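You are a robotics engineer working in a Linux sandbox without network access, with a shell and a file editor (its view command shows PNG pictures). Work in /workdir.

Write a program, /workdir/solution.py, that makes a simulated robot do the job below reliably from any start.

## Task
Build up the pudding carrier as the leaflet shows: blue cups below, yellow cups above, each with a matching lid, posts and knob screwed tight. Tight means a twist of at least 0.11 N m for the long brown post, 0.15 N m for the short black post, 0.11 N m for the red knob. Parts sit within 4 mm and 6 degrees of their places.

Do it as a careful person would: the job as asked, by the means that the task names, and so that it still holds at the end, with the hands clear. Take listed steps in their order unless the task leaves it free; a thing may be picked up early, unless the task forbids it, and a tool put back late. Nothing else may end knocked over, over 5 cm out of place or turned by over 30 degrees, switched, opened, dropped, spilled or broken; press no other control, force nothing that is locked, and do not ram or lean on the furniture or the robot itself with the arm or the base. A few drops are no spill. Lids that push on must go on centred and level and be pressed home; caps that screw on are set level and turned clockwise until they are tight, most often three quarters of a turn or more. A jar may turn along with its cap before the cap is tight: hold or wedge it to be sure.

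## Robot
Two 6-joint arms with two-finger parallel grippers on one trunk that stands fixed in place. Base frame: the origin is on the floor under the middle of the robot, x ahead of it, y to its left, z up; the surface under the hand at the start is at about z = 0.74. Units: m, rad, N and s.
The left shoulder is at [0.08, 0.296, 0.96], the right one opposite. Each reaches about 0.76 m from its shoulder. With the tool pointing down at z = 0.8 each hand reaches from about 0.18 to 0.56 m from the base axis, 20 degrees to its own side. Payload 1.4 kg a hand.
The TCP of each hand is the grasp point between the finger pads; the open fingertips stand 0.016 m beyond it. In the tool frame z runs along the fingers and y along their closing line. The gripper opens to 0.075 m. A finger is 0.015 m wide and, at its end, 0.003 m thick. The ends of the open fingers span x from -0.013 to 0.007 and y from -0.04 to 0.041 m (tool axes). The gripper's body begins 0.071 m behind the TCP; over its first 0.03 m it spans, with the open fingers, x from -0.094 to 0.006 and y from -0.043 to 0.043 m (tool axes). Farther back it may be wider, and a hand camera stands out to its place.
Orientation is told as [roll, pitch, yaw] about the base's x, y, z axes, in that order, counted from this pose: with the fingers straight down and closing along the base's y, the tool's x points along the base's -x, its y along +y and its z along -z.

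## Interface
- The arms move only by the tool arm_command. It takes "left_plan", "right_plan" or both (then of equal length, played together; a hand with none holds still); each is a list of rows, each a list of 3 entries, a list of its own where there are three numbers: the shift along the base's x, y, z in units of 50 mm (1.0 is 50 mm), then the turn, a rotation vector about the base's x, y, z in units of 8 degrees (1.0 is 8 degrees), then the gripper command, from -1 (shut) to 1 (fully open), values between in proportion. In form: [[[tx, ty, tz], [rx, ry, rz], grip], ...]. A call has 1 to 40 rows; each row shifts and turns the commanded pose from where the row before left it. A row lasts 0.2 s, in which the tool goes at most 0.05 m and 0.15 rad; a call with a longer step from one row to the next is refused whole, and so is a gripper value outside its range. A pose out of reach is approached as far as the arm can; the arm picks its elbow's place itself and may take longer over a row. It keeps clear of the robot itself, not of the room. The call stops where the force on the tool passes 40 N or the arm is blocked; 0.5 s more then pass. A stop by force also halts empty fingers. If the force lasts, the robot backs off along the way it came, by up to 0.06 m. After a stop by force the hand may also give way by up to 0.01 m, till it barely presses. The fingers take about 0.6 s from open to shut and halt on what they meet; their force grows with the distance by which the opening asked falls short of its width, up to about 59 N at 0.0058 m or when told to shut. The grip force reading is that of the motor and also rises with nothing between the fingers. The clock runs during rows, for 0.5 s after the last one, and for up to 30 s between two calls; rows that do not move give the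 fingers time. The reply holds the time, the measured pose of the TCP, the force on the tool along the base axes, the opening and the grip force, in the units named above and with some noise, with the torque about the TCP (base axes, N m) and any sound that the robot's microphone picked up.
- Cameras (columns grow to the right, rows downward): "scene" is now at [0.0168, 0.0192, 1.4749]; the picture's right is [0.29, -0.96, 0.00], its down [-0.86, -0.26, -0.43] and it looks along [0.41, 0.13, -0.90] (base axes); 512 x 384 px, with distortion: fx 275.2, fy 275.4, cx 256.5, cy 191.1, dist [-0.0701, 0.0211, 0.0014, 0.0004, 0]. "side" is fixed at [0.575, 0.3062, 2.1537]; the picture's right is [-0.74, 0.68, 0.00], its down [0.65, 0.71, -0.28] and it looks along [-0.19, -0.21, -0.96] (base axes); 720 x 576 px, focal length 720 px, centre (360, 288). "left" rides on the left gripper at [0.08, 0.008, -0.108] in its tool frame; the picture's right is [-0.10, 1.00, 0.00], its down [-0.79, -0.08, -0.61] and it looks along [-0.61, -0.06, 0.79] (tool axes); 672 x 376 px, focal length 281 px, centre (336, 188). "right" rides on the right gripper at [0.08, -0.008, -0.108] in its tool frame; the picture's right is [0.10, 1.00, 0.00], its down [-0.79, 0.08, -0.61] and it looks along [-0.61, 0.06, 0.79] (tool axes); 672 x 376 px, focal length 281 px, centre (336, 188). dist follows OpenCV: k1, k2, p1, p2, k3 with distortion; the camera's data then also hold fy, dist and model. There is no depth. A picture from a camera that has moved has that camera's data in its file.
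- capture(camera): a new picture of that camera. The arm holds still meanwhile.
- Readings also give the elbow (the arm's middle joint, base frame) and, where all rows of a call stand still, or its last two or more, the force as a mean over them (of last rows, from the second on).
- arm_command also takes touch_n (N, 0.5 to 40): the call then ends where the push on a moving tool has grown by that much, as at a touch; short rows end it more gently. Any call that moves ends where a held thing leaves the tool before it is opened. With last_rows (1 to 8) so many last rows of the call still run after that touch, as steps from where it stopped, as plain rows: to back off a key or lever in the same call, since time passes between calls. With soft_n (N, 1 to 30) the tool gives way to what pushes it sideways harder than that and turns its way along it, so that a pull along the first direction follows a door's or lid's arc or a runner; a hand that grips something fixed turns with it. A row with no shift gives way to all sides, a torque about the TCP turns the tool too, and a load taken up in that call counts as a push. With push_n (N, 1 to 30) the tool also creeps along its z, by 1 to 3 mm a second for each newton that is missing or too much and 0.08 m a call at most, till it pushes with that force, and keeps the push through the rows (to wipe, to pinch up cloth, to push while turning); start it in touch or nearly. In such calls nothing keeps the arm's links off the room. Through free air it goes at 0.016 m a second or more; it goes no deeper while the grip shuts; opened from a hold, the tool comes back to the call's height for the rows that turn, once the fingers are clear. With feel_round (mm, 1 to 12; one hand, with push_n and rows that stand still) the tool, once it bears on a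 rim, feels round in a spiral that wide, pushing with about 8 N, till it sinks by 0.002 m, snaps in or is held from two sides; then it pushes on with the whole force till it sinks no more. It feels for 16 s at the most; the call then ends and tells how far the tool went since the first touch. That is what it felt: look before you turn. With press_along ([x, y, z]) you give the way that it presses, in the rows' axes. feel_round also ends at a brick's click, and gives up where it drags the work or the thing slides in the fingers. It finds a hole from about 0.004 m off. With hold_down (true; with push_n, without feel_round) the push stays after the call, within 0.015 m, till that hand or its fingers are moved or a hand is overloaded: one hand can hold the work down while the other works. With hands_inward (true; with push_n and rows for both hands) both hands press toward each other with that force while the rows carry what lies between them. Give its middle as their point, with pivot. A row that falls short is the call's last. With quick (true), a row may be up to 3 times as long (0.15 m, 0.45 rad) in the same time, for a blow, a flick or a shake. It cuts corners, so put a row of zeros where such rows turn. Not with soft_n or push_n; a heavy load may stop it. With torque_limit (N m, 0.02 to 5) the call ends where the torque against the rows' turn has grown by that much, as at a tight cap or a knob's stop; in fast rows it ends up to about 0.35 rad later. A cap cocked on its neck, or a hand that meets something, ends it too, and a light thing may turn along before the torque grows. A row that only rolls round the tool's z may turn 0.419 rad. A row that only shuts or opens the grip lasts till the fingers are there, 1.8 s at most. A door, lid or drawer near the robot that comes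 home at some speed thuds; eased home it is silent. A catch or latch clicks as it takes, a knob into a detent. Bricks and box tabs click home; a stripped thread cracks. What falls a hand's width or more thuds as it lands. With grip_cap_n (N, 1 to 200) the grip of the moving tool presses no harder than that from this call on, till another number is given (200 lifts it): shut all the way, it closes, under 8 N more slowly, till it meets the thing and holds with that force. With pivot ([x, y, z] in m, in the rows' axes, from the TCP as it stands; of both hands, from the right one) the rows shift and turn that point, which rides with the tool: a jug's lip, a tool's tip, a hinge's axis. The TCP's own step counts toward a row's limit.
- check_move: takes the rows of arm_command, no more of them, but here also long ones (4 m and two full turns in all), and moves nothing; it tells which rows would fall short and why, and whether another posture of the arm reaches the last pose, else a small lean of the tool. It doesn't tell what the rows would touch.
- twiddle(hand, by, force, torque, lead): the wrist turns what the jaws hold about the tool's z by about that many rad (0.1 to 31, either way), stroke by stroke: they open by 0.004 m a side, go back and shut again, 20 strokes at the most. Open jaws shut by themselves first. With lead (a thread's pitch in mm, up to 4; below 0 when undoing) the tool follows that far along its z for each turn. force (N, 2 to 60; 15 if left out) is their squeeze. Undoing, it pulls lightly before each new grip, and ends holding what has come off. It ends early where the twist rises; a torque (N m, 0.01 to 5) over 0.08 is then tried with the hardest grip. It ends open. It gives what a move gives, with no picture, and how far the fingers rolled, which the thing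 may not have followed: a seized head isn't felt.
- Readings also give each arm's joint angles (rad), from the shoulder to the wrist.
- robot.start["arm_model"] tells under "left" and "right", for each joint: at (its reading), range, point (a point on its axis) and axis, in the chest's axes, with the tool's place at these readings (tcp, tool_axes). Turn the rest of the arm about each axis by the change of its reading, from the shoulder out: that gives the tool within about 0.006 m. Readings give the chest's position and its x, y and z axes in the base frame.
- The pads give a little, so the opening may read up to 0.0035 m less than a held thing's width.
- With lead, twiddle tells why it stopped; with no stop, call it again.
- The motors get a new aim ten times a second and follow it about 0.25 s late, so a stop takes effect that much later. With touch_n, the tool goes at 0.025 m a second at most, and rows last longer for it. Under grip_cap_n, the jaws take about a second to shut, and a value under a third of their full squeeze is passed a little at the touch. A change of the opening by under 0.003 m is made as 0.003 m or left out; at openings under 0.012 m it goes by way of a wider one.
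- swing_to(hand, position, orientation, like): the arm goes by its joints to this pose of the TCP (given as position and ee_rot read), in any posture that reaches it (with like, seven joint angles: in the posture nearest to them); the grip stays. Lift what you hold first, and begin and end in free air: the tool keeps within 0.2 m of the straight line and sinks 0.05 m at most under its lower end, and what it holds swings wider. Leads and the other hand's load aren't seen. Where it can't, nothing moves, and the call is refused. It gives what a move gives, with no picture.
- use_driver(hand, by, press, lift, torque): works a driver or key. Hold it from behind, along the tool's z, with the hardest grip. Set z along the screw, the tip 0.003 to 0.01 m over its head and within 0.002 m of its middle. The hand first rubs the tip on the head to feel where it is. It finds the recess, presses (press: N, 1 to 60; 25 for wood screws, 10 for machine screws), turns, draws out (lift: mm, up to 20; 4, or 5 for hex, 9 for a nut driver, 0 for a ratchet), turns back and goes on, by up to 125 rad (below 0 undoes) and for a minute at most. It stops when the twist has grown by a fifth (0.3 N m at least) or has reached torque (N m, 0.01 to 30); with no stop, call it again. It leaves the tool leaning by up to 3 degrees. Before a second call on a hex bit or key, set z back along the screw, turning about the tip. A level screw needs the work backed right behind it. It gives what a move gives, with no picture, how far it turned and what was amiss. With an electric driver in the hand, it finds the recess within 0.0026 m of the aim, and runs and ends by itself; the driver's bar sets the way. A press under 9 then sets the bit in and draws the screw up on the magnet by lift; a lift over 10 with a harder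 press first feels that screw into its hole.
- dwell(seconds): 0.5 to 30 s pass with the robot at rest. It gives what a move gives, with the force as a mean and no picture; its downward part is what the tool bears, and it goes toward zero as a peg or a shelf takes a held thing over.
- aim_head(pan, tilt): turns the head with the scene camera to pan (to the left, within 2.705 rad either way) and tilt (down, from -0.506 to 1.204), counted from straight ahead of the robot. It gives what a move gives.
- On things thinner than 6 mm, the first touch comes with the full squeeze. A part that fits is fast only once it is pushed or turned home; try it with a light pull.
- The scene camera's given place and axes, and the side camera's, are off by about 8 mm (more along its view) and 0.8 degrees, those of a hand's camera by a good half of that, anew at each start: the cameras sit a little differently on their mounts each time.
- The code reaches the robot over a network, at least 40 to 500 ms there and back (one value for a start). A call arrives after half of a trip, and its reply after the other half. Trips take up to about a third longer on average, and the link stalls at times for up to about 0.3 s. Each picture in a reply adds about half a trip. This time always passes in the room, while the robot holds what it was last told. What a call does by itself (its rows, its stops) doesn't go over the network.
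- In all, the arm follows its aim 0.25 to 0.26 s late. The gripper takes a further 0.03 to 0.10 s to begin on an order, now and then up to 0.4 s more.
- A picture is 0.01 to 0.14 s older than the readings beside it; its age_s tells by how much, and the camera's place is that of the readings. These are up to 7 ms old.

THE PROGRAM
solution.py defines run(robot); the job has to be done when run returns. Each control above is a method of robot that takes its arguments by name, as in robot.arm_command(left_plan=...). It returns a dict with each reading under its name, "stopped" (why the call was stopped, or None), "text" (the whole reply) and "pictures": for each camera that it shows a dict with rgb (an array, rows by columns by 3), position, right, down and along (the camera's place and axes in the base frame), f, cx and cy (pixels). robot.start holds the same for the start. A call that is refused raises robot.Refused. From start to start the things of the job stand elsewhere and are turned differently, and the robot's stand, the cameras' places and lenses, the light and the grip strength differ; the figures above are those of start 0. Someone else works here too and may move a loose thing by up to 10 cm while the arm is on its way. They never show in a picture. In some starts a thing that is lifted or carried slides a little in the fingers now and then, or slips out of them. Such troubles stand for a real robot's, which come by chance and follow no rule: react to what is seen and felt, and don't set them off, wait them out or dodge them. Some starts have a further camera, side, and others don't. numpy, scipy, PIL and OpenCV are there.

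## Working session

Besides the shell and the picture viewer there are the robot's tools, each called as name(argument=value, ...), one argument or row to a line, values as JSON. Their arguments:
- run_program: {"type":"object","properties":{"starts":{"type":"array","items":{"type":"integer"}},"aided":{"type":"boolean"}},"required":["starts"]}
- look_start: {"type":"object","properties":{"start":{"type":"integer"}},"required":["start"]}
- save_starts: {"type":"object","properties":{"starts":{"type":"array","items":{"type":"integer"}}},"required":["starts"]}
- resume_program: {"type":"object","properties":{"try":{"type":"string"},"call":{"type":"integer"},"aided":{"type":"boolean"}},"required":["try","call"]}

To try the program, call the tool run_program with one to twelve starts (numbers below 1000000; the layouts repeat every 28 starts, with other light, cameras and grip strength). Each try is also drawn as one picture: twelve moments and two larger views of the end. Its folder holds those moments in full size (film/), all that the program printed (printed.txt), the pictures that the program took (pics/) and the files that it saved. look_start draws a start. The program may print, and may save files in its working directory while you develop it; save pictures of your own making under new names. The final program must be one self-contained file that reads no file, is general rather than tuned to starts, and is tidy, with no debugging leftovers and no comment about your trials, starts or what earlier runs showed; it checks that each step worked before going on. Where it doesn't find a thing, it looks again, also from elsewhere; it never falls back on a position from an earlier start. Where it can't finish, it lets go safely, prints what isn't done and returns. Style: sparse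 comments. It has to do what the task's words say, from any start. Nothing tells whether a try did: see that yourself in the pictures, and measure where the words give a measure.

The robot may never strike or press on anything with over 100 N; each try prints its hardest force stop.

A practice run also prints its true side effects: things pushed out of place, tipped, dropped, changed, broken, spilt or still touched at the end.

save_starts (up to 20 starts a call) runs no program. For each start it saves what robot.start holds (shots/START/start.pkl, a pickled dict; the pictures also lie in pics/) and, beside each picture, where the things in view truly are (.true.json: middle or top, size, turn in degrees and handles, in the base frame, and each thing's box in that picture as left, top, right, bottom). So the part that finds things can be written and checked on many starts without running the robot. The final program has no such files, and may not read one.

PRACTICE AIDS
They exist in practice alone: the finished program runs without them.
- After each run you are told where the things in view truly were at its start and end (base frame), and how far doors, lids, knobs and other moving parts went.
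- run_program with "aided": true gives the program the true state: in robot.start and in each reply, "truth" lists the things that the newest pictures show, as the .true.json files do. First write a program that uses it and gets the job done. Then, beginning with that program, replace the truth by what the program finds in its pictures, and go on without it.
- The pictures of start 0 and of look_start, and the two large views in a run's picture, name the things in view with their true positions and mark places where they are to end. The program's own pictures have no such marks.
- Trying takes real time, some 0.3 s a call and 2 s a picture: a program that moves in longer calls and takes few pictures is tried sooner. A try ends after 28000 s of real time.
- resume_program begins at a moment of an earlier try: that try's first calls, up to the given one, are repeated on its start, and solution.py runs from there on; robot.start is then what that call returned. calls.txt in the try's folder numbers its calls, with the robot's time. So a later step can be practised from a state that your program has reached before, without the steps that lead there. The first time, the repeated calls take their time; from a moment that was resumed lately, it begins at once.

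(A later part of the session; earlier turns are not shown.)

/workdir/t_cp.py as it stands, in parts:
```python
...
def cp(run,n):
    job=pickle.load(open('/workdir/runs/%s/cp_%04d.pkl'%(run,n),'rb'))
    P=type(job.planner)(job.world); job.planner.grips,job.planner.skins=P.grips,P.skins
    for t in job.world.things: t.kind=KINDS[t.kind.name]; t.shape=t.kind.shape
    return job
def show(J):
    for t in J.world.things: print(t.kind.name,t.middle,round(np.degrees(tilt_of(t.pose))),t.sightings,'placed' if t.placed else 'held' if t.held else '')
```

```bash
cd /workdir && grep -n "SETBACK\|take \|stage\|  set " runs/027_start116/dev.txt | cut -c1-220 | head -70
```

```text
2:38|73 take long post right [ 0.645 -0.069  0.757] cost 10.23 tilt 101.89 tool 36.42 [0.369 0.092 0.768]
8:56|116 take long post left [0.367 0.146 0.767] cost 0.97 tilt 90.64 tool 20.64 [ 0.479 -0.054  0.767]
20:84|157   set long post True 0.69 [1.3 3.6 0.7 0. ] [ 0.6 -1.1  3.6]
40:246|467 take blue cup left [0.439 0.191 0.775] cost 0.24 tilt 0.16 tool 29.90 [ 0.507 -0.01   0.767]
47:269|502   set blue cup True 0.75 [ 1.1 -0.3  0.5  0. ] [-0.171 -1.074 -0.258]
49:269|502 take blue cup right [ 0.309 -0.181  0.775] cost 0.00 tilt 0.21 tool 0.21 [ 0.506 -0.102  0.767]
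50:273|511 take blue cup right [ 0.361 -0.201  0.775] cost 0.00 tilt 0.04 tool 0.04 [ 0.506 -0.102  0.767]
57:292|533   set blue cup True 0.80 [ 1.6 -0.7  0.6  0. ] [ 1.272  0.991 -0.74 ]
59:292|533 take blue cup left [0.605 0.146 0.775] cost 0.16 tilt 0.38 tool 30.33 [ 0.425 -0.055  0.767]
66:316|568   set blue cup True 0.74 [ 0.3 -0.1  0.1  0. ] [ 0.274 -0.098 -0.147]
68:316|568 take blue lid left [0.482 0.336 0.762] cost 0.87 tilt 31.67 tool 28.33 [ 0.507 -0.102  0.803]
75:337|603   set blue lid False 0.75 [ 1.2 -0.6  1.3  0. ] [ 1.212 -0.064 -0.553]
78:339|607 take blue lid right [0.288 0.132 0.761] cost 0.67 tilt 32.26 tool 18.89 [ 0.505 -0.01   0.803]
79:345|643 SETBACK the blue lid can't be gripped where it lies
80:345|643 take blue lid left [ 0.285 -0.261  0.763] cost 0.93 tilt 39.77 tool 38.78 [ 0.505 -0.01   0.803]
87:369|715   set blue lid False 0.70 [ 2.4 -0.9  0.8  0. ] [ 1.458 -1.873 -0.875]
90:373|737 SETBACK the blue lid can't be gripped where it lies
91:375|770 SETBACK the blue lid can't be gripped where it lies
92:377|803 SETBACK the blue lid can't be gripped where it lies
93:379|835 SETBACK the blue lid can't be gripped where it lies
94:381|866 SETBACK the blue lid can't be gripped where it lies
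95:383|897 take knob right [ 0.337 -0.114  0.766] cost 4.07 tilt 0.13 tool 0.13 [ 0.339 -0.166  0.754]
101:402|952 SETBACK the blue lid can't be gripped where it lies
102:402|952 take blue lid right [0.286 0.131 0.762] cost 0.68 tilt 29.55 tool 20.35 [ 0.424 -0.056  0.803]
109:420|981   set blue lid True 0.81 [2.4 0.1 1.1 0. ] [2.2 1.  0.1]
113:426|994 take tier right [ 0.515 -0.291  0.764] cost 0.57 tilt 0.15 tool 19.95 [ 0.478 -0.056  0.839]
126:451|1028   set tier True 0.77 [ 0.5  0.6  0.2 -0.2] [0.39  0.306 0.639]
128:451|1028 take yellow cup right [0.449 0.101 0.775] cost 0.16 tilt 0.34 tool 29.67 [ 0.506 -0.009  0.842]
130:460|1045 SETBACK the right arm stopped: stopped in row 4 (right hand): the held thing left the tool; the commanded pose is now the measured one
131:465|1052 SETBACK the yellow cup has slipped from the fingers
132:485|1090 take yellow cup left [0.451 0.105 0.775] cost 0.16 tilt 0.34 tool 29.66 [ 0.506 -0.009  0.842]
133:493|1111 SETBACK the yellow cup can't be gripped where it lies
136:498|1121 take yellow cup left [0.451 0.105 0.775] cost 0.16 tilt 0.70 tool 29.30 [ 0.506 -0.009  0.842]
143:521|1156   set yellow cup True 0.76 [ 0.9 -0.2  0.4  0. ] [ 0.18  -0.863 -0.217]
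145:521|1156 take yellow cup left [0.562 0.238 0.775] cost 0.28 tilt 0.30 tool 39.70 [ 0.504 -0.102  0.843]
152:542|1190   set yellow cup True 0.73 [ 0.7 -0.2  0.8  0. ] [ 0.736 -0.012 -0.191]
154:542|1190 take yellow cup left [0.585 0.367 0.767] cost 0.58 tilt 88.31 tool 23.61 [ 0.425 -0.055  0.844]
161:561|1222   set yellow cup True 0.58 [ 6.6 -3.5  2.   0. ] [-4.8  4.5 -3.5]
164:563|1225 take yellow lid right [ 0.295 -0.351  0.768] cost 0.66 tilt 0.16 tool 29.84 [ 0.506 -0.008  0.878]
171:583|1258   set yellow lid True 0.86 [0.4 0.9 0.9 0. ] [-0.212  0.343  0.9  ]
173:583|1258 take yellow lid right [0.324 0.003 0.767] cost 0.57 tilt 0.26 tool 19.74 [ 0.505 -0.1    0.878]
180:601|1288   set yellow lid True 0.84 [0.7 0.3 0.6 0. ] [-0.212 -0.7    0.35 ]
182:601|1288 take yellow lid left [0.361 0.271 0.767] cost 0.60 tilt 0.35 tool 19.65 [ 0.426 -0.053  0.877]
189:620|1318   set yellow lid True 0.74 [0.8 0.4 0.7 0. ] [-0.477 -0.616  0.371]
193:625|1327 take short post left [0.283 0.188 0.757] cost 7.61 tilt 106.43 tool 3.69 [0.313 0.028 0.768]
199:644|1355 take short post left [0.338 0.055 0.762] cost 9.58 tilt 94.57 tool 4.40 [0.313 0.251 0.768]
201:652|1381 SETBACK the left arm stopped: stopped in row 4 (left hand): the held thing left the tool; the commanded pose is now the measured one
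202:660|1389 take short post left [0.34  0.051 0.762] cost 3.02 tilt 91.57 tool 1.64 [ 0.478 -0.054  0.859]
214:684|1422   set short post True 0.72 [2.6 3.9 0.9 0. ] [ 1.6 -2.1  3.9]
233:796|1671 take knob right [ 0.338 -0.164  0.766] cost 0.43 tilt 0.03 tool 20.03 [ 0.479 -0.053  0.923]
245:821|1702   set knob True 0.76 [0.8 4.  1.6 0. ] [-0.6  0.5  4. ]
```

```bash
cd /workdir && cat src/look.py src/move.py; cat t_cp.py t_w.py m.py
```

```text
from plan import *
from devview import say  #dev

# A hand's first views: the point looked at (from the base, ahead and to the hand's side), the distance and the heading.
SURVEY = (0, 0, 0.26, 0), (0.08, 0.25, 0.27, -0.5), (-0.1, 0.3, 0.26, 0.5), (-0.12, 0.05, 0.25, -0.9), (0, 0, 0.2, -0.8)


class Scout:
    """Gets the arms about and keeps the picture of the world up to date."""

    def __init__(self, robot):
        self.robot, self.world = robot, World()
        self.drives = {hand: Drive(robot, self.world, hand) for hand in SIDE}
        self.planner, self.missed_at, self.sights = Planner(self.world), None, []

    def loose(self, *names):
        return [t for t in self.world.things if t.kind.name in names and t.loose and t.sightings]

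    def seen(self, thing):
        return thing.seen_at == self.world.clock

    def look(self, camera, only=None):
        view = self.world.observe(camera, self.robot.capture(camera=camera)["pictures"][camera], only)
        self.robot.drawn(self.world, view)  #dev
        return view

    def parked(self, hand):
        return np.abs(self.world.arms[hand].q - self.planner.parked[hand]).max() < 0.06

    def park(self, hand):
        if not self.parked(hand):
            self.travel(hand, self.planner.parked[hand], make_way=False)

    def travel(self, hand, q, width=None, make_way=True):
        """Takes an arm through free air to the readings q, with the other arm out of the way if need be."""
        drive, held = self.drives[hand], self.planner.held_by(hand)
        span = max(drive.arm.width, width or 0)
        paths = self.planner.transit(hand, q, span)
        if make_way and (paths is None or len(paths) > 3 and not held) and not self.parked(other_than(hand)):
            self.park(other_than(hand))
            paths = self.planner.transit(hand, q, span)
        if paths is None:
            raise Setback(f"no free way for the {hand} arm")
        drive.follow(*paths, speed=LOADED if held else BRISK)
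        if width and abs(width - drive.opening) > 0.001:
            drive.open(width)

    def go_to_any(self, hand, goals):
        """Takes an empty arm to the first of some readings that there is a free way to; tells whether there was one."""
        for q in goals[:3]:
            paths = self.planner.transit(hand, q, self.world.arms[hand].width)
            if paths is not None:
                self.drives[hand].follow(*paths)
                return True
        return False

    def view_from(self, hand, point, distances, dislike=None, skip=()):
        """Looks at a point with a hand's camera, if there is a place to do so from."""
        if self.go_to_any(hand, self.planner.viewpoints(hand, point, distances, dislike, skip)):
            self.look(hand)

    def look_anew(self, hand, thing):
        """Looks at a thing from another side than the hand's camera has now or has had lately."""
        point, camera = thing.middle, self.world.arms[hand].camera
        used = [unit(point - eye) for target, eye in self.sights[-8:] + [(point, camera.pose[:3, 3])] if np.linalg.norm(target - point) < 0.03]
        self.view_from(hand, point, [0.18, 0.22, 0.27],
                       lambda sight: 2 * ((sight @ np.transpose(used)) ** 8).max(1) + thing.loose * sight[:, 2], [thing])
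        self.sights.append((point, camera.pose[:3, 3]))

    def overview(self, pan=0.0, tilt=1.05):
        self.robot.aim_head(pan=pan, tilt=tilt)
        return self.look("scene")

    def survey(self):
        """Finds the base and the parts. The same pictures tell where the arms truly are."""
        world, planner = self.world, self.planner
        for camera in ("scene", "left", "right"):
            world.observe(camera, self.robot.start["pictures"][camera])
        for hand in SIDE:
            self.park(hand)
        for pan in (0.0, 0.5, -0.5):
            view = self.overview(pan)
            if world.of("base"):
                break
        world.find_board()
        planner.map_paper(view)
        for hand, side in SIDE.items():
            for x, y, far, heading in SURVEY:
                wish = unit([np.cos(heading), side * np.sin(heading), -1.3])
                self.view_from(hand, world.home + (x, side * y, 0.02), [far, far + 0.03], lambda sight: 3 * (1 - sight @ wish), world.things)
            world.find_board()
            self.confirm(hand)
            self.park(hand)
        if not world.of("base"):
            raise Setback("the base is nowhere to be seen", 4)
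        world.find_stand(view)
        self.search(lambda: not world.wanted())

    def nearer_hand(self, point):
        return "left" if point[1] > 0 else "right"

    def confirm(self, hand):
        """Takes a closer look at what has only been glimpsed on a hand's side, and forgets what two such looks don't show."""
        tried = []
        for kind in KINDS.values():
            if sum(t.sightings > 0 for t in self.world.of(kind.name)) > kind.count and self.loose(kind.name):
                min(self.loose(kind.name), key=lambda t: t.fit.score).sightings = 0
        while True:
            glimpsed = [t for t in self.world.things if t.sightings < 2 and t.loose and self.nearer_hand(t.middle) == hand]
            untried = [t for t in glimpsed if sum(np.linalg.norm(t.middle - p) < 0.03 for p in tried) < 2]
            if not untried:
                break
            thing = min(untried, key=lambda t: np.linalg.norm(t.middle - self.world.arms[hand].tool[:3, 3]))
            tried.append(thing.middle)
            self.look_anew(hand, thing)
        for thing in glimpsed:
            if not thing.sightings:
                self.world.forget(thing)

    def search(self, found):
        """Looks round till found() holds: where a thing was missed, from the head, and then all over the work area."""
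        if self.missed_at is not None:
            centre, self.missed_at = np.r_[self.missed_at[:2], BOARD], None
            for far, step in ((0.24, (0, 0, 0)), (0.3, (-0.06, 0.06, 0)), (0.3, (0.06, -0.06, 0))):
                if not found():
                    self.view_from(self.nearer_hand(centre), centre + step, [far, far + 0.04], None, self.world.things)
        if not found():
            for hand in SIDE:
                self.park(hand)
            self.overview()
        for hand, side in SIDE.items():
            spots = [(x, side * y, BOARD) for y in (0.06, 0.26, 0.46) for x in (0.19, 0.35, 0.5, 0.66)]
            for spot in [None, self.world.home + 0.1 * UP, *spots]:
                if found():
                    return
                if spot is not None:
                    self.view_from(hand, np.array(spot), [0.22, 0.26, 0.3], None, self.world.things)
                self.confirm(hand)
            self.park(hand)
from world import *

MAX_OPENING = 0.075
DEADBAND = np.array([3.6, 13.4, 6.9, 5.7, 5.4, 5.3]) / 1000
SCATTER = np.array([2, 4, 5, 4, 3, 3]) / 1000
STIFFNESS = np.array([80, 80, 80, 10, 10, 10])
JOINT_SETS = [np.flatnonzero(chosen) for chosen in itertools.product((0, 1), repeat=6) if any(chosen)]
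BRISK, LOADED, GENTLE, SLOW = (0.04, 0.135), (0.022, 0.11), (0.014, 0.06), (0.005, 0.03)


class Setback(Exception):
    """A step went wrong; the job looks again and goes on from what it sees. weight: how much patience that costs."""

    def __init__(self, reason, weight=1):
        super().__init__(reason)
        self.weight = weight


class Drive:
    """Moves one arm. aim is where its motors pull to; friction holds each joint within DEADBAND of that.
    load is the upward force that the tool is to give, to bear a weight or, below 0, to press."""

    def __init__(self, robot, world, hand):
        self.robot, self.world, self.hand, self.arm = robot, world, hand, world.arms[hand]
        self.aim, self.doubt, self.grip = read_joints(robot.start, hand), spread_of(0.003, 0.008), 1.0
        self.load = 0.0
        self.note(robot.start)

    def note(self, reply):
        self.reply, q = reply, read_joints(reply, self.hand)
        self.world.move_arm(self.hand, q, self.aim - q, reply[self.hand + "_grip_width"])

    def strain(self, q):
        return jacobian(self.hand, q)[..., 2, :] * self.load / STIFFNESS

    def send(self, aims, rests=0, touching=False, expect=(), **options):
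        """Plays a list of aims as rows; gives why it stopped, if it did, and one of the words in expect tells of it."""
        aims = [self.aim, *(within_limits(aim, 0.012) for aim in aims)]
        aims = np.array(aims + aims[-1:] * rests)
        T, rows = fk(self.hand, aims), []
        for step in np.round([offset(A, B) for A, B in zip(T, T[1:])], 7):
            parts = int(max(np.linalg.norm(step[:3]) / 0.049, np.linalg.norm(step[3:]) / 0.147)) + 1
            rows += [[(step[:3] / 0.05 / parts).tolist(), (step[3:] / DEGREE / 8 / parts).tolist(), self.grip]] * parts
        for start in range(0, len(rows), 40):
            reply = self.robot.arm_command(**{self.hand + "_plan": rows[start:start + 40]}, **options)
            stopped = reply["stopped"] or next((key for key in reply if "out of reach" in key), None)
            if stopped:
                break
        q, free = read_joints(reply, self.hand), True
        if stopped:
            self.aim, self.doubt = q, spread_of(0.003, 0.012)
        else:
            travel = np.abs(offset(T[0], T[-1]))
            self.aim = aims[-1]
            self.doubt = self.doubt + spread_of(0.0003 + 0.004 * travel[:3].max(), 0.0007 + 0.002 * travel[3:].max())
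            if not touching and bend_of(q) > 0.2:
                free = self.correct_aim(q, np.sign(self.aim - aims[max(len(aims) - rests - 4, 0)]))
        self.note(reply)
        other = self.world.arms[other_than(self.hand)]
        self.world.move_arm(other.hand, read_joints(reply, other.hand), other.lag, other.width)
        if stopped and not any(word in stopped for word in expect):
            raise Setback(f"the {self.hand} arm stopped: {stopped}")
        if not free:
            raise Setback(f"the {self.hand} arm has run into something")
        return stopped

    def correct_aim(self, q, way):
        """The commanded pose is never told, but a joint that has moved trails it by its friction; tells whether the arm is free."""
        moved = (q - self.arm.q) * way > 0.004
        miss, A = q + moved * way * DEADBAND + self.strain(q) - self.aim, np.linalg.inv(jacobian(self.hand, (q + self.aim) / 2))
        S = A @ self.doubt @ A.T + np.diag(np.where(moved, SCATTER, 2 * DEADBAND) ** 2)
        if miss @ np.linalg.solve(S, miss) > 60:
            self.robot.note("aim", miss=miss, moved=moved, step=0 * miss, nis=miss @ np.linalg.solve(S, miss))  #dev
            self.doubt = self.doubt + spread_of(0.004, 0.012)
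            return False
        gain = self.doubt @ A.T @ np.linalg.inv(S)
        step, T = gain @ miss, fk(self.hand, self.aim)
        aim, room = ik(self.hand, pose(exp_rot(step[3:]) @ T[:3, :3], T[:3, 3] + step[:3]))
        if room > 0:
            self.aim, self.doubt = aim, self.doubt - gain @ A @ self.doubt
        self.robot.note("aim", miss=miss, moved=moved, step=step, nis=miss @ np.linalg.solve(S, miss))  #dev
        return True

    def aims(self, path, speed, lead):
        """Aims that take the joints along a path with an easy start and end, ahead of it by their friction."""
        T = fk(self.hand, path)
        steps = np.maximum(np.linalg.norm(np.diff(T[:, :3, 3], axis=0), axis=1) / speed[0],
                           np.linalg.norm(log_rot(T[1:, :3, :3] @ T[:-1, :3, :3].swapaxes(1, 2)), axis=1) / speed[1])
        done = np.r_[0, np.cumsum(steps + 1e-9)]
        count = int(done[-1] + 1.5) + (done[-1] > 3)
        pace = np.minimum(1, np.minimum(np.arange(1, count + 1) / 2, np.arange(count, 0, -1) / 2.5))
        at = np.r_[0, np.cumsum(pace)] / pace.sum() * done[-1]
        qs, out = np.stack([np.interp(at, done, path[:, j]) for j in range(6)], 1), []
        for a, b, strain in zip(qs, qs[1:], self.strain(qs[1:])):
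            lead = np.clip(lead + (b - a) / 0.002 * DEADBAND, -DEADBAND, DEADBAND)
            out.append(b + lead + strain)
        return out

    def follow(self, *paths, speed=BRISK, **options):
        aims = [self.aim]
        for path in paths:
            aims += self.aims(path, speed, np.clip(aims[-1] - path[0] - self.strain(path[0]), -DEADBAND, DEADBAND))
        return self.send(aims[1:], **options)

    def straight(self, T):
        """Readings along the tool's straight line to T, or None where the arm can't follow it."""
        q, room = self.arm.joints(line(self.arm.tool, T, 12))
        return q if room[1:].min() >= min(room[0], 0.005) else None

    def go(self, T, speed=GENTLE, **options):
        path = self.straight(T)
        if path is None:
            raise Setback(f"the {self.hand} arm can't reach that far")
        return self.follow(path, speed=speed, **options)

    def home_in(self, T, point=(0, 0, 0), within=(0.0015, 0.0015, 0.0015), tries=4):
        """Nudges the arm till a point of the tool is where it would be with the tool at T."""
        last, scale = np.zeros(6), np.r_[within, 0.025, 0.025, 0.025]
        for attempt in range(tries + 1):
            here = apply(self.arm.tool, point)
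            left = np.r_[apply(T, point) - here, offset(self.arm.tool, T)[3:]]
            self.left = left[:3]  #dev
            if attempt == tries or np.linalg.norm((left / scale).reshape(2, 3), axis=1).max() < 1:
                return
            if np.linalg.norm(left[:3]) > 0.008 or np.linalg.norm(left[3:]) > 0.05:
                self.go(T)
                continue
            J, before = (np.c_[np.cross(self.arm.axes, here - self.arm.points), self.arm.axes] / scale).T, self.arm.q
            step = self.surest_step(J, left / scale)
            way = np.sign(step)
            aim = np.where(way == 0, self.aim, before + step + way * DEADBAND * 0.9 + self.strain(before))
            stuck = (way == last) & (way != 0)
            harder = way * np.maximum(way * aim, way * self.aim + np.maximum(np.abs(step), 0.002) * 0.8)
            self.send([np.where(stuck, harder, aim)], expect=["reach"])
            self.robot.note("nudge", step=step, got=self.arm.q - before, lead=self.aim - self.arm.q, stuck=stuck, left=left[:3], q=before, within=within, after=apply(T, point) - apply(self.arm.tool, point))  #dev
            last = way * (way * (self.arm.q - before) < 0.4 * np.abs(step))

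    @staticmethod
    def surest_step(J, error):
        """Joints stick and slip, so each one that is moved adds scatter: the step uses as few as pay."""
        best, least = None, np.inf
        for joints in JOINT_SETS:
            A, step = J[:, joints], np.zeros(6)
            step[joints] = np.linalg.solve(A.T @ A + np.eye(len(joints)) / 0.04 ** 2, A.T @ error)
            cost = ((J @ step - error) ** 2).sum() + 0.5 * ((A * SCATTER[joints]) ** 2).sum() + (step ** 2).sum() / 0.04 ** 2
            if cost < least:
                best, least = step, cost
        return best

    def press(self, force):
        """Leans straight down on what the hand holds; 0 ends that."""
        self.load = -force
        self.send([self.arm.q + self.strain(self.arm.q)], 1, touching=True, expect=[""])

    @property
    def opening(self):
        return (self.grip + 1) / 2 * MAX_OPENING

    def set_grip(self, grip, rests, **options):
        self.grip, self.doubt = grip, self.doubt + spread_of([0, 0, 0.001], 0)
        self.send([], rests, touching=True, **options)

    def open(self, width):
        if self.load:
            self.press(0)
        self.set_grip(float(np.clip(2 * width / MAX_OPENING - 1, -1, 1)), 1, expect=[""])

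    def close(self, force):
        self.set_grip(-1.0, 2, grip_cap_n=force)
        return self.arm.width
import sys; sys.path.insert(0,'/workdir/src')
from job import *
import pickle
np.set_printoptions(precision=3,suppress=True,linewidth=200)
def cp(run,n):
    job=pickle.load(open('/workdir/runs/%s/cp_%04d.pkl'%(run,n),'rb'))
    P=type(job.planner)(job.world); job.planner.grips,job.planner.skins=P.grips,P.skins
    for t in job.world.things: t.kind=KINDS[t.kind.name]; t.shape=t.kind.shape
    return job
def show(J):
    for t in J.world.things: print(t.kind.name,t.middle,round(np.degrees(tilt_of(t.pose))),t.sightings,'placed' if t.placed else 'held' if t.held else '')
import sys; sys.path.insert(0,'src')
from dev import *; import job
run,n=sys.argv[1],int(sys.argv[2])
J=pickle.load(open('runs/%s/cp_%04d.pkl'%(run,n),'rb')); W=J.world
L=[r for r in readlog('runs/'+run) if not r[0].startswith('note')]
tr=L[0][2]['truth']
for n,d,tl,t,b in compare(W,[t for t in tr if t['name'] in NAMES])[0]: print(n,t['centre'],t['tilt'],None if d is None else (d.round(),round(tl),b.sightings,b.seen_at,round(b.fit.score,2) if b.fit else 0))
print([(t.kind.name,t.middle.round(3),t.sightings) for t in compare(W,[t for t in tr if t['name'] in NAMES])[1]],W.clock)
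import sys,cv2,numpy as np
# m.py run cols scale n n n ... -> v/m.png montage of overlays
run,cols,sc=sys.argv[1],int(sys.argv[2]),float(sys.argv[3]); ims=[]
for n in sys.argv[4:]:
    r=run
    if ':' in n: r,n=n.split(':')
    im=cv2.imread('runs/%s/o/%04d.jpg'%(r,int(n))); im=cv2.resize(im,(int(672*sc),int(376*sc)),interpolation=cv2.INTER_AREA if sc<1 else cv2.INTER_CUBIC); cv2.putText(im,n,(4,16),0,.55,(255,255,255),2); ims.append(im)
while len(ims)%cols: ims.append(0*ims[0])
cv2.imwrite('v/m.png',np.vstack([np.hstack(ims[i:i+cols]) for i in range(0,len(ims),cols)]))
```

```bash
cd /workdir && sed -n 75,110p runs/027_start116/dev.txt | cut -c1-250; ls runs/027_start116/o | sed -n 60,125p | tr '\n' ' '; python - <<'E'
from t_cp import *
J=cp('027_start116',371); show(J)
E
```

```text
337|603   set blue lid False 0.75 [ 1.2 -0.6  1.3  0. ] [ 1.212 -0.064 -0.553]
339|607   again blue lid True 0.87 [ 0.2 -0.4  1.2  0. ]
339|607 checkpoint 
339|607 take blue lid right [0.288 0.132 0.761] cost 0.67 tilt 32.26 tool 18.89 [ 0.505 -0.01   0.803]
345|643 SETBACK the blue lid can't be gripped where it lies
345|643 take blue lid left [ 0.285 -0.261  0.763] cost 0.93 tilt 39.77 tool 38.78 [ 0.505 -0.01   0.803]
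356|696   closed 15.00 left [ 1.167  1.192 -0.269]
358|698   in hand True 0.78 [   20.1    -0.2    19.7   808.3 -1976.8  -482.7] [ 1.   1.   0.4 12.9 14.3  6.1]
360|705   in hand True 0.77 [   20.     -0.2    19.9   810.8 -1981.3  -480.1] [ 0.9  0.8  0.3  9.5 10.1  6. ]
362|707   in hand True 0.70 [   20.     -0.2    19.9   811.1 -1982.2  -480.2] [0.9 0.8 0.3 8.3 8.8 6. ]
364|710   over [ 0.606  0.818 -0.677]
365|711   down [ 1.561 -0.166  0.165]
369|715   set blue lid False 0.70 [ 2.4 -0.9  0.8  0. ] [ 1.458 -1.873 -0.875]
371|718   again blue lid True 0.82 [ 1.6 -0.7  0.9  0. ]
371|718 checkpoint 
373|737 SETBACK the blue lid can't be gripped where it lies
375|770 SETBACK the blue lid can't be gripped where it lies
377|803 SETBACK the blue lid can't be gripped where it lies
379|835 SETBACK the blue lid can't be gripped where it lies
381|866 SETBACK the blue lid can't be gripped where it lies
383|897 take knob right [ 0.337 -0.114  0.766] cost 4.07 tilt 0.13 tool 0.13 [ 0.339 -0.166  0.754]
391|941   closed 35.20 left [-0.098 -1.266  0.433]
393|942   in hand True 0.75 [   -1.6     0.2    17.1    -6.1 -3132.7     6.5] [ 0.9  0.7  1.  34.7 32.7 99.9]
395|945   in hand True 0.79 [   -1.8     0.2    17.2    -5.7 -3135.      6.1] [ 0.8  0.6  1.  31.9 27.4 99.9]
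397|946   in hand True 0.76 [   -1.9     0.2    17.4    -5.5 -3134.2     4.7] [ 0.8  0.6  0.9 29.9 24.6 99.9]
398|948   down [-1.553 -0.182 -1.749]
402|952 SETBACK the blue lid can't be gripped where it lies
402|952 take blue lid right [0.286 0.131 0.762] cost 0.68 tilt 29.55 tool 20.35 [ 0.424 -0.056  0.803]
409|966   closed 15.00 left [0.639 1.797 0.225]
411|968   in hand True 0.64 [   14.6     0.2    25.3  -632.4 -2367.5   252.4] [ 1.1  0.7  0.6 13.8 11.6 43. ]
413|973   in hand True 0.66 [   14.4    -0.     25.2  -639.5 -2370.1   234.4] [ 1.   0.6  0.5  8.5  9.2 43. ]
415|975   in hand True 0.66 [   14.4    -0.1    25.2  -640.7 -2370.6   231. ] [ 1.   0.6  0.5  6.9  7.6 43. ]
415|975   over [ 0.967 -0.482 -0.126]
416|977   down [ 2.3 -0.1  0. ]
420|981   set blue lid True 0.81 [2.4 0.1 1.1 0. ] [2.2 1.  0.1]
420|981 checkpoint 
0214.jpg 0216.jpg 0225.jpg 0227.jpg 0234.jpg 0236.jpg 0245.jpg 0250.jpg 0252.jpg 0256.jpg 0258.jpg 0260.jpg 0269.jpg 0273.jpg 0275.jpg 0277.jpg 0281.jpg 0283.jpg 0285.jpg 0292.jpg 0296.jpg 0298.jpg 0305.jpg 0307.jpg 0309.jpg 0316.jpg 0319.jpg 0321.jpg 0325.jpg 0327.jpg 0329.jpg 0337.jpg 0339.jpg 0343.jpg 0345.jpg 0349.jpg 0351.jpg 0358.jpg 0360.jpg 0362.jpg 0369.jpg 0371.jpg 0373.jpg 0375.jpg 0377.jpg 0379.jpg 0381.jpg 0383.jpg 0387.jpg 0389.jpg 0393.jpg 0395.jpg 0397.jpg 0402.jpg 0405.jpg 0407.jpg 0411.jpg 0413.jpg 0415.jpg 0420.jpg 0423.jpg 0426.jpg 0429.jpg 0431.jpg 0435.jpg 0438.jpg blue lid [0.292 0.132 0.751] 150 13 
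base [ 0.479 -0.055  0.767] 0 84 
blue lid [ 0.506 -0.102  0.815] 0 11 placed
yellow cup [0.45  0.101 0.775] 0 26 
yellow lid [ 0.296 -0.351  0.768] 1 9 
yellow lid [0.325 0.002 0.767] 0 17 
tier [ 0.516 -0.29   0.764] 0 35 
blue cup [ 0.425 -0.055  0.788] 0 31 placed
yellow cup [0.562 0.238 0.775] 0 22 
blue cup [ 0.505 -0.009  0.788] 0 42 placed
yellow cup [0.585 0.367 0.767] 88 5 
blue lid [ 0.506 -0.01   0.816] 0 9 placed
long post [ 0.479 -0.055  0.819] 0 68 placed
yellow lid [0.362 0.27  0.767] 0 5 
knob [ 0.338 -0.114  0.766] 0 16 
blue cup [ 0.507 -0.102  0.788] 0 13 placed
yellow lid [0.36  0.293 0.765] 0 0 
short post [0.283 0.186 0.757] 107 9 
```

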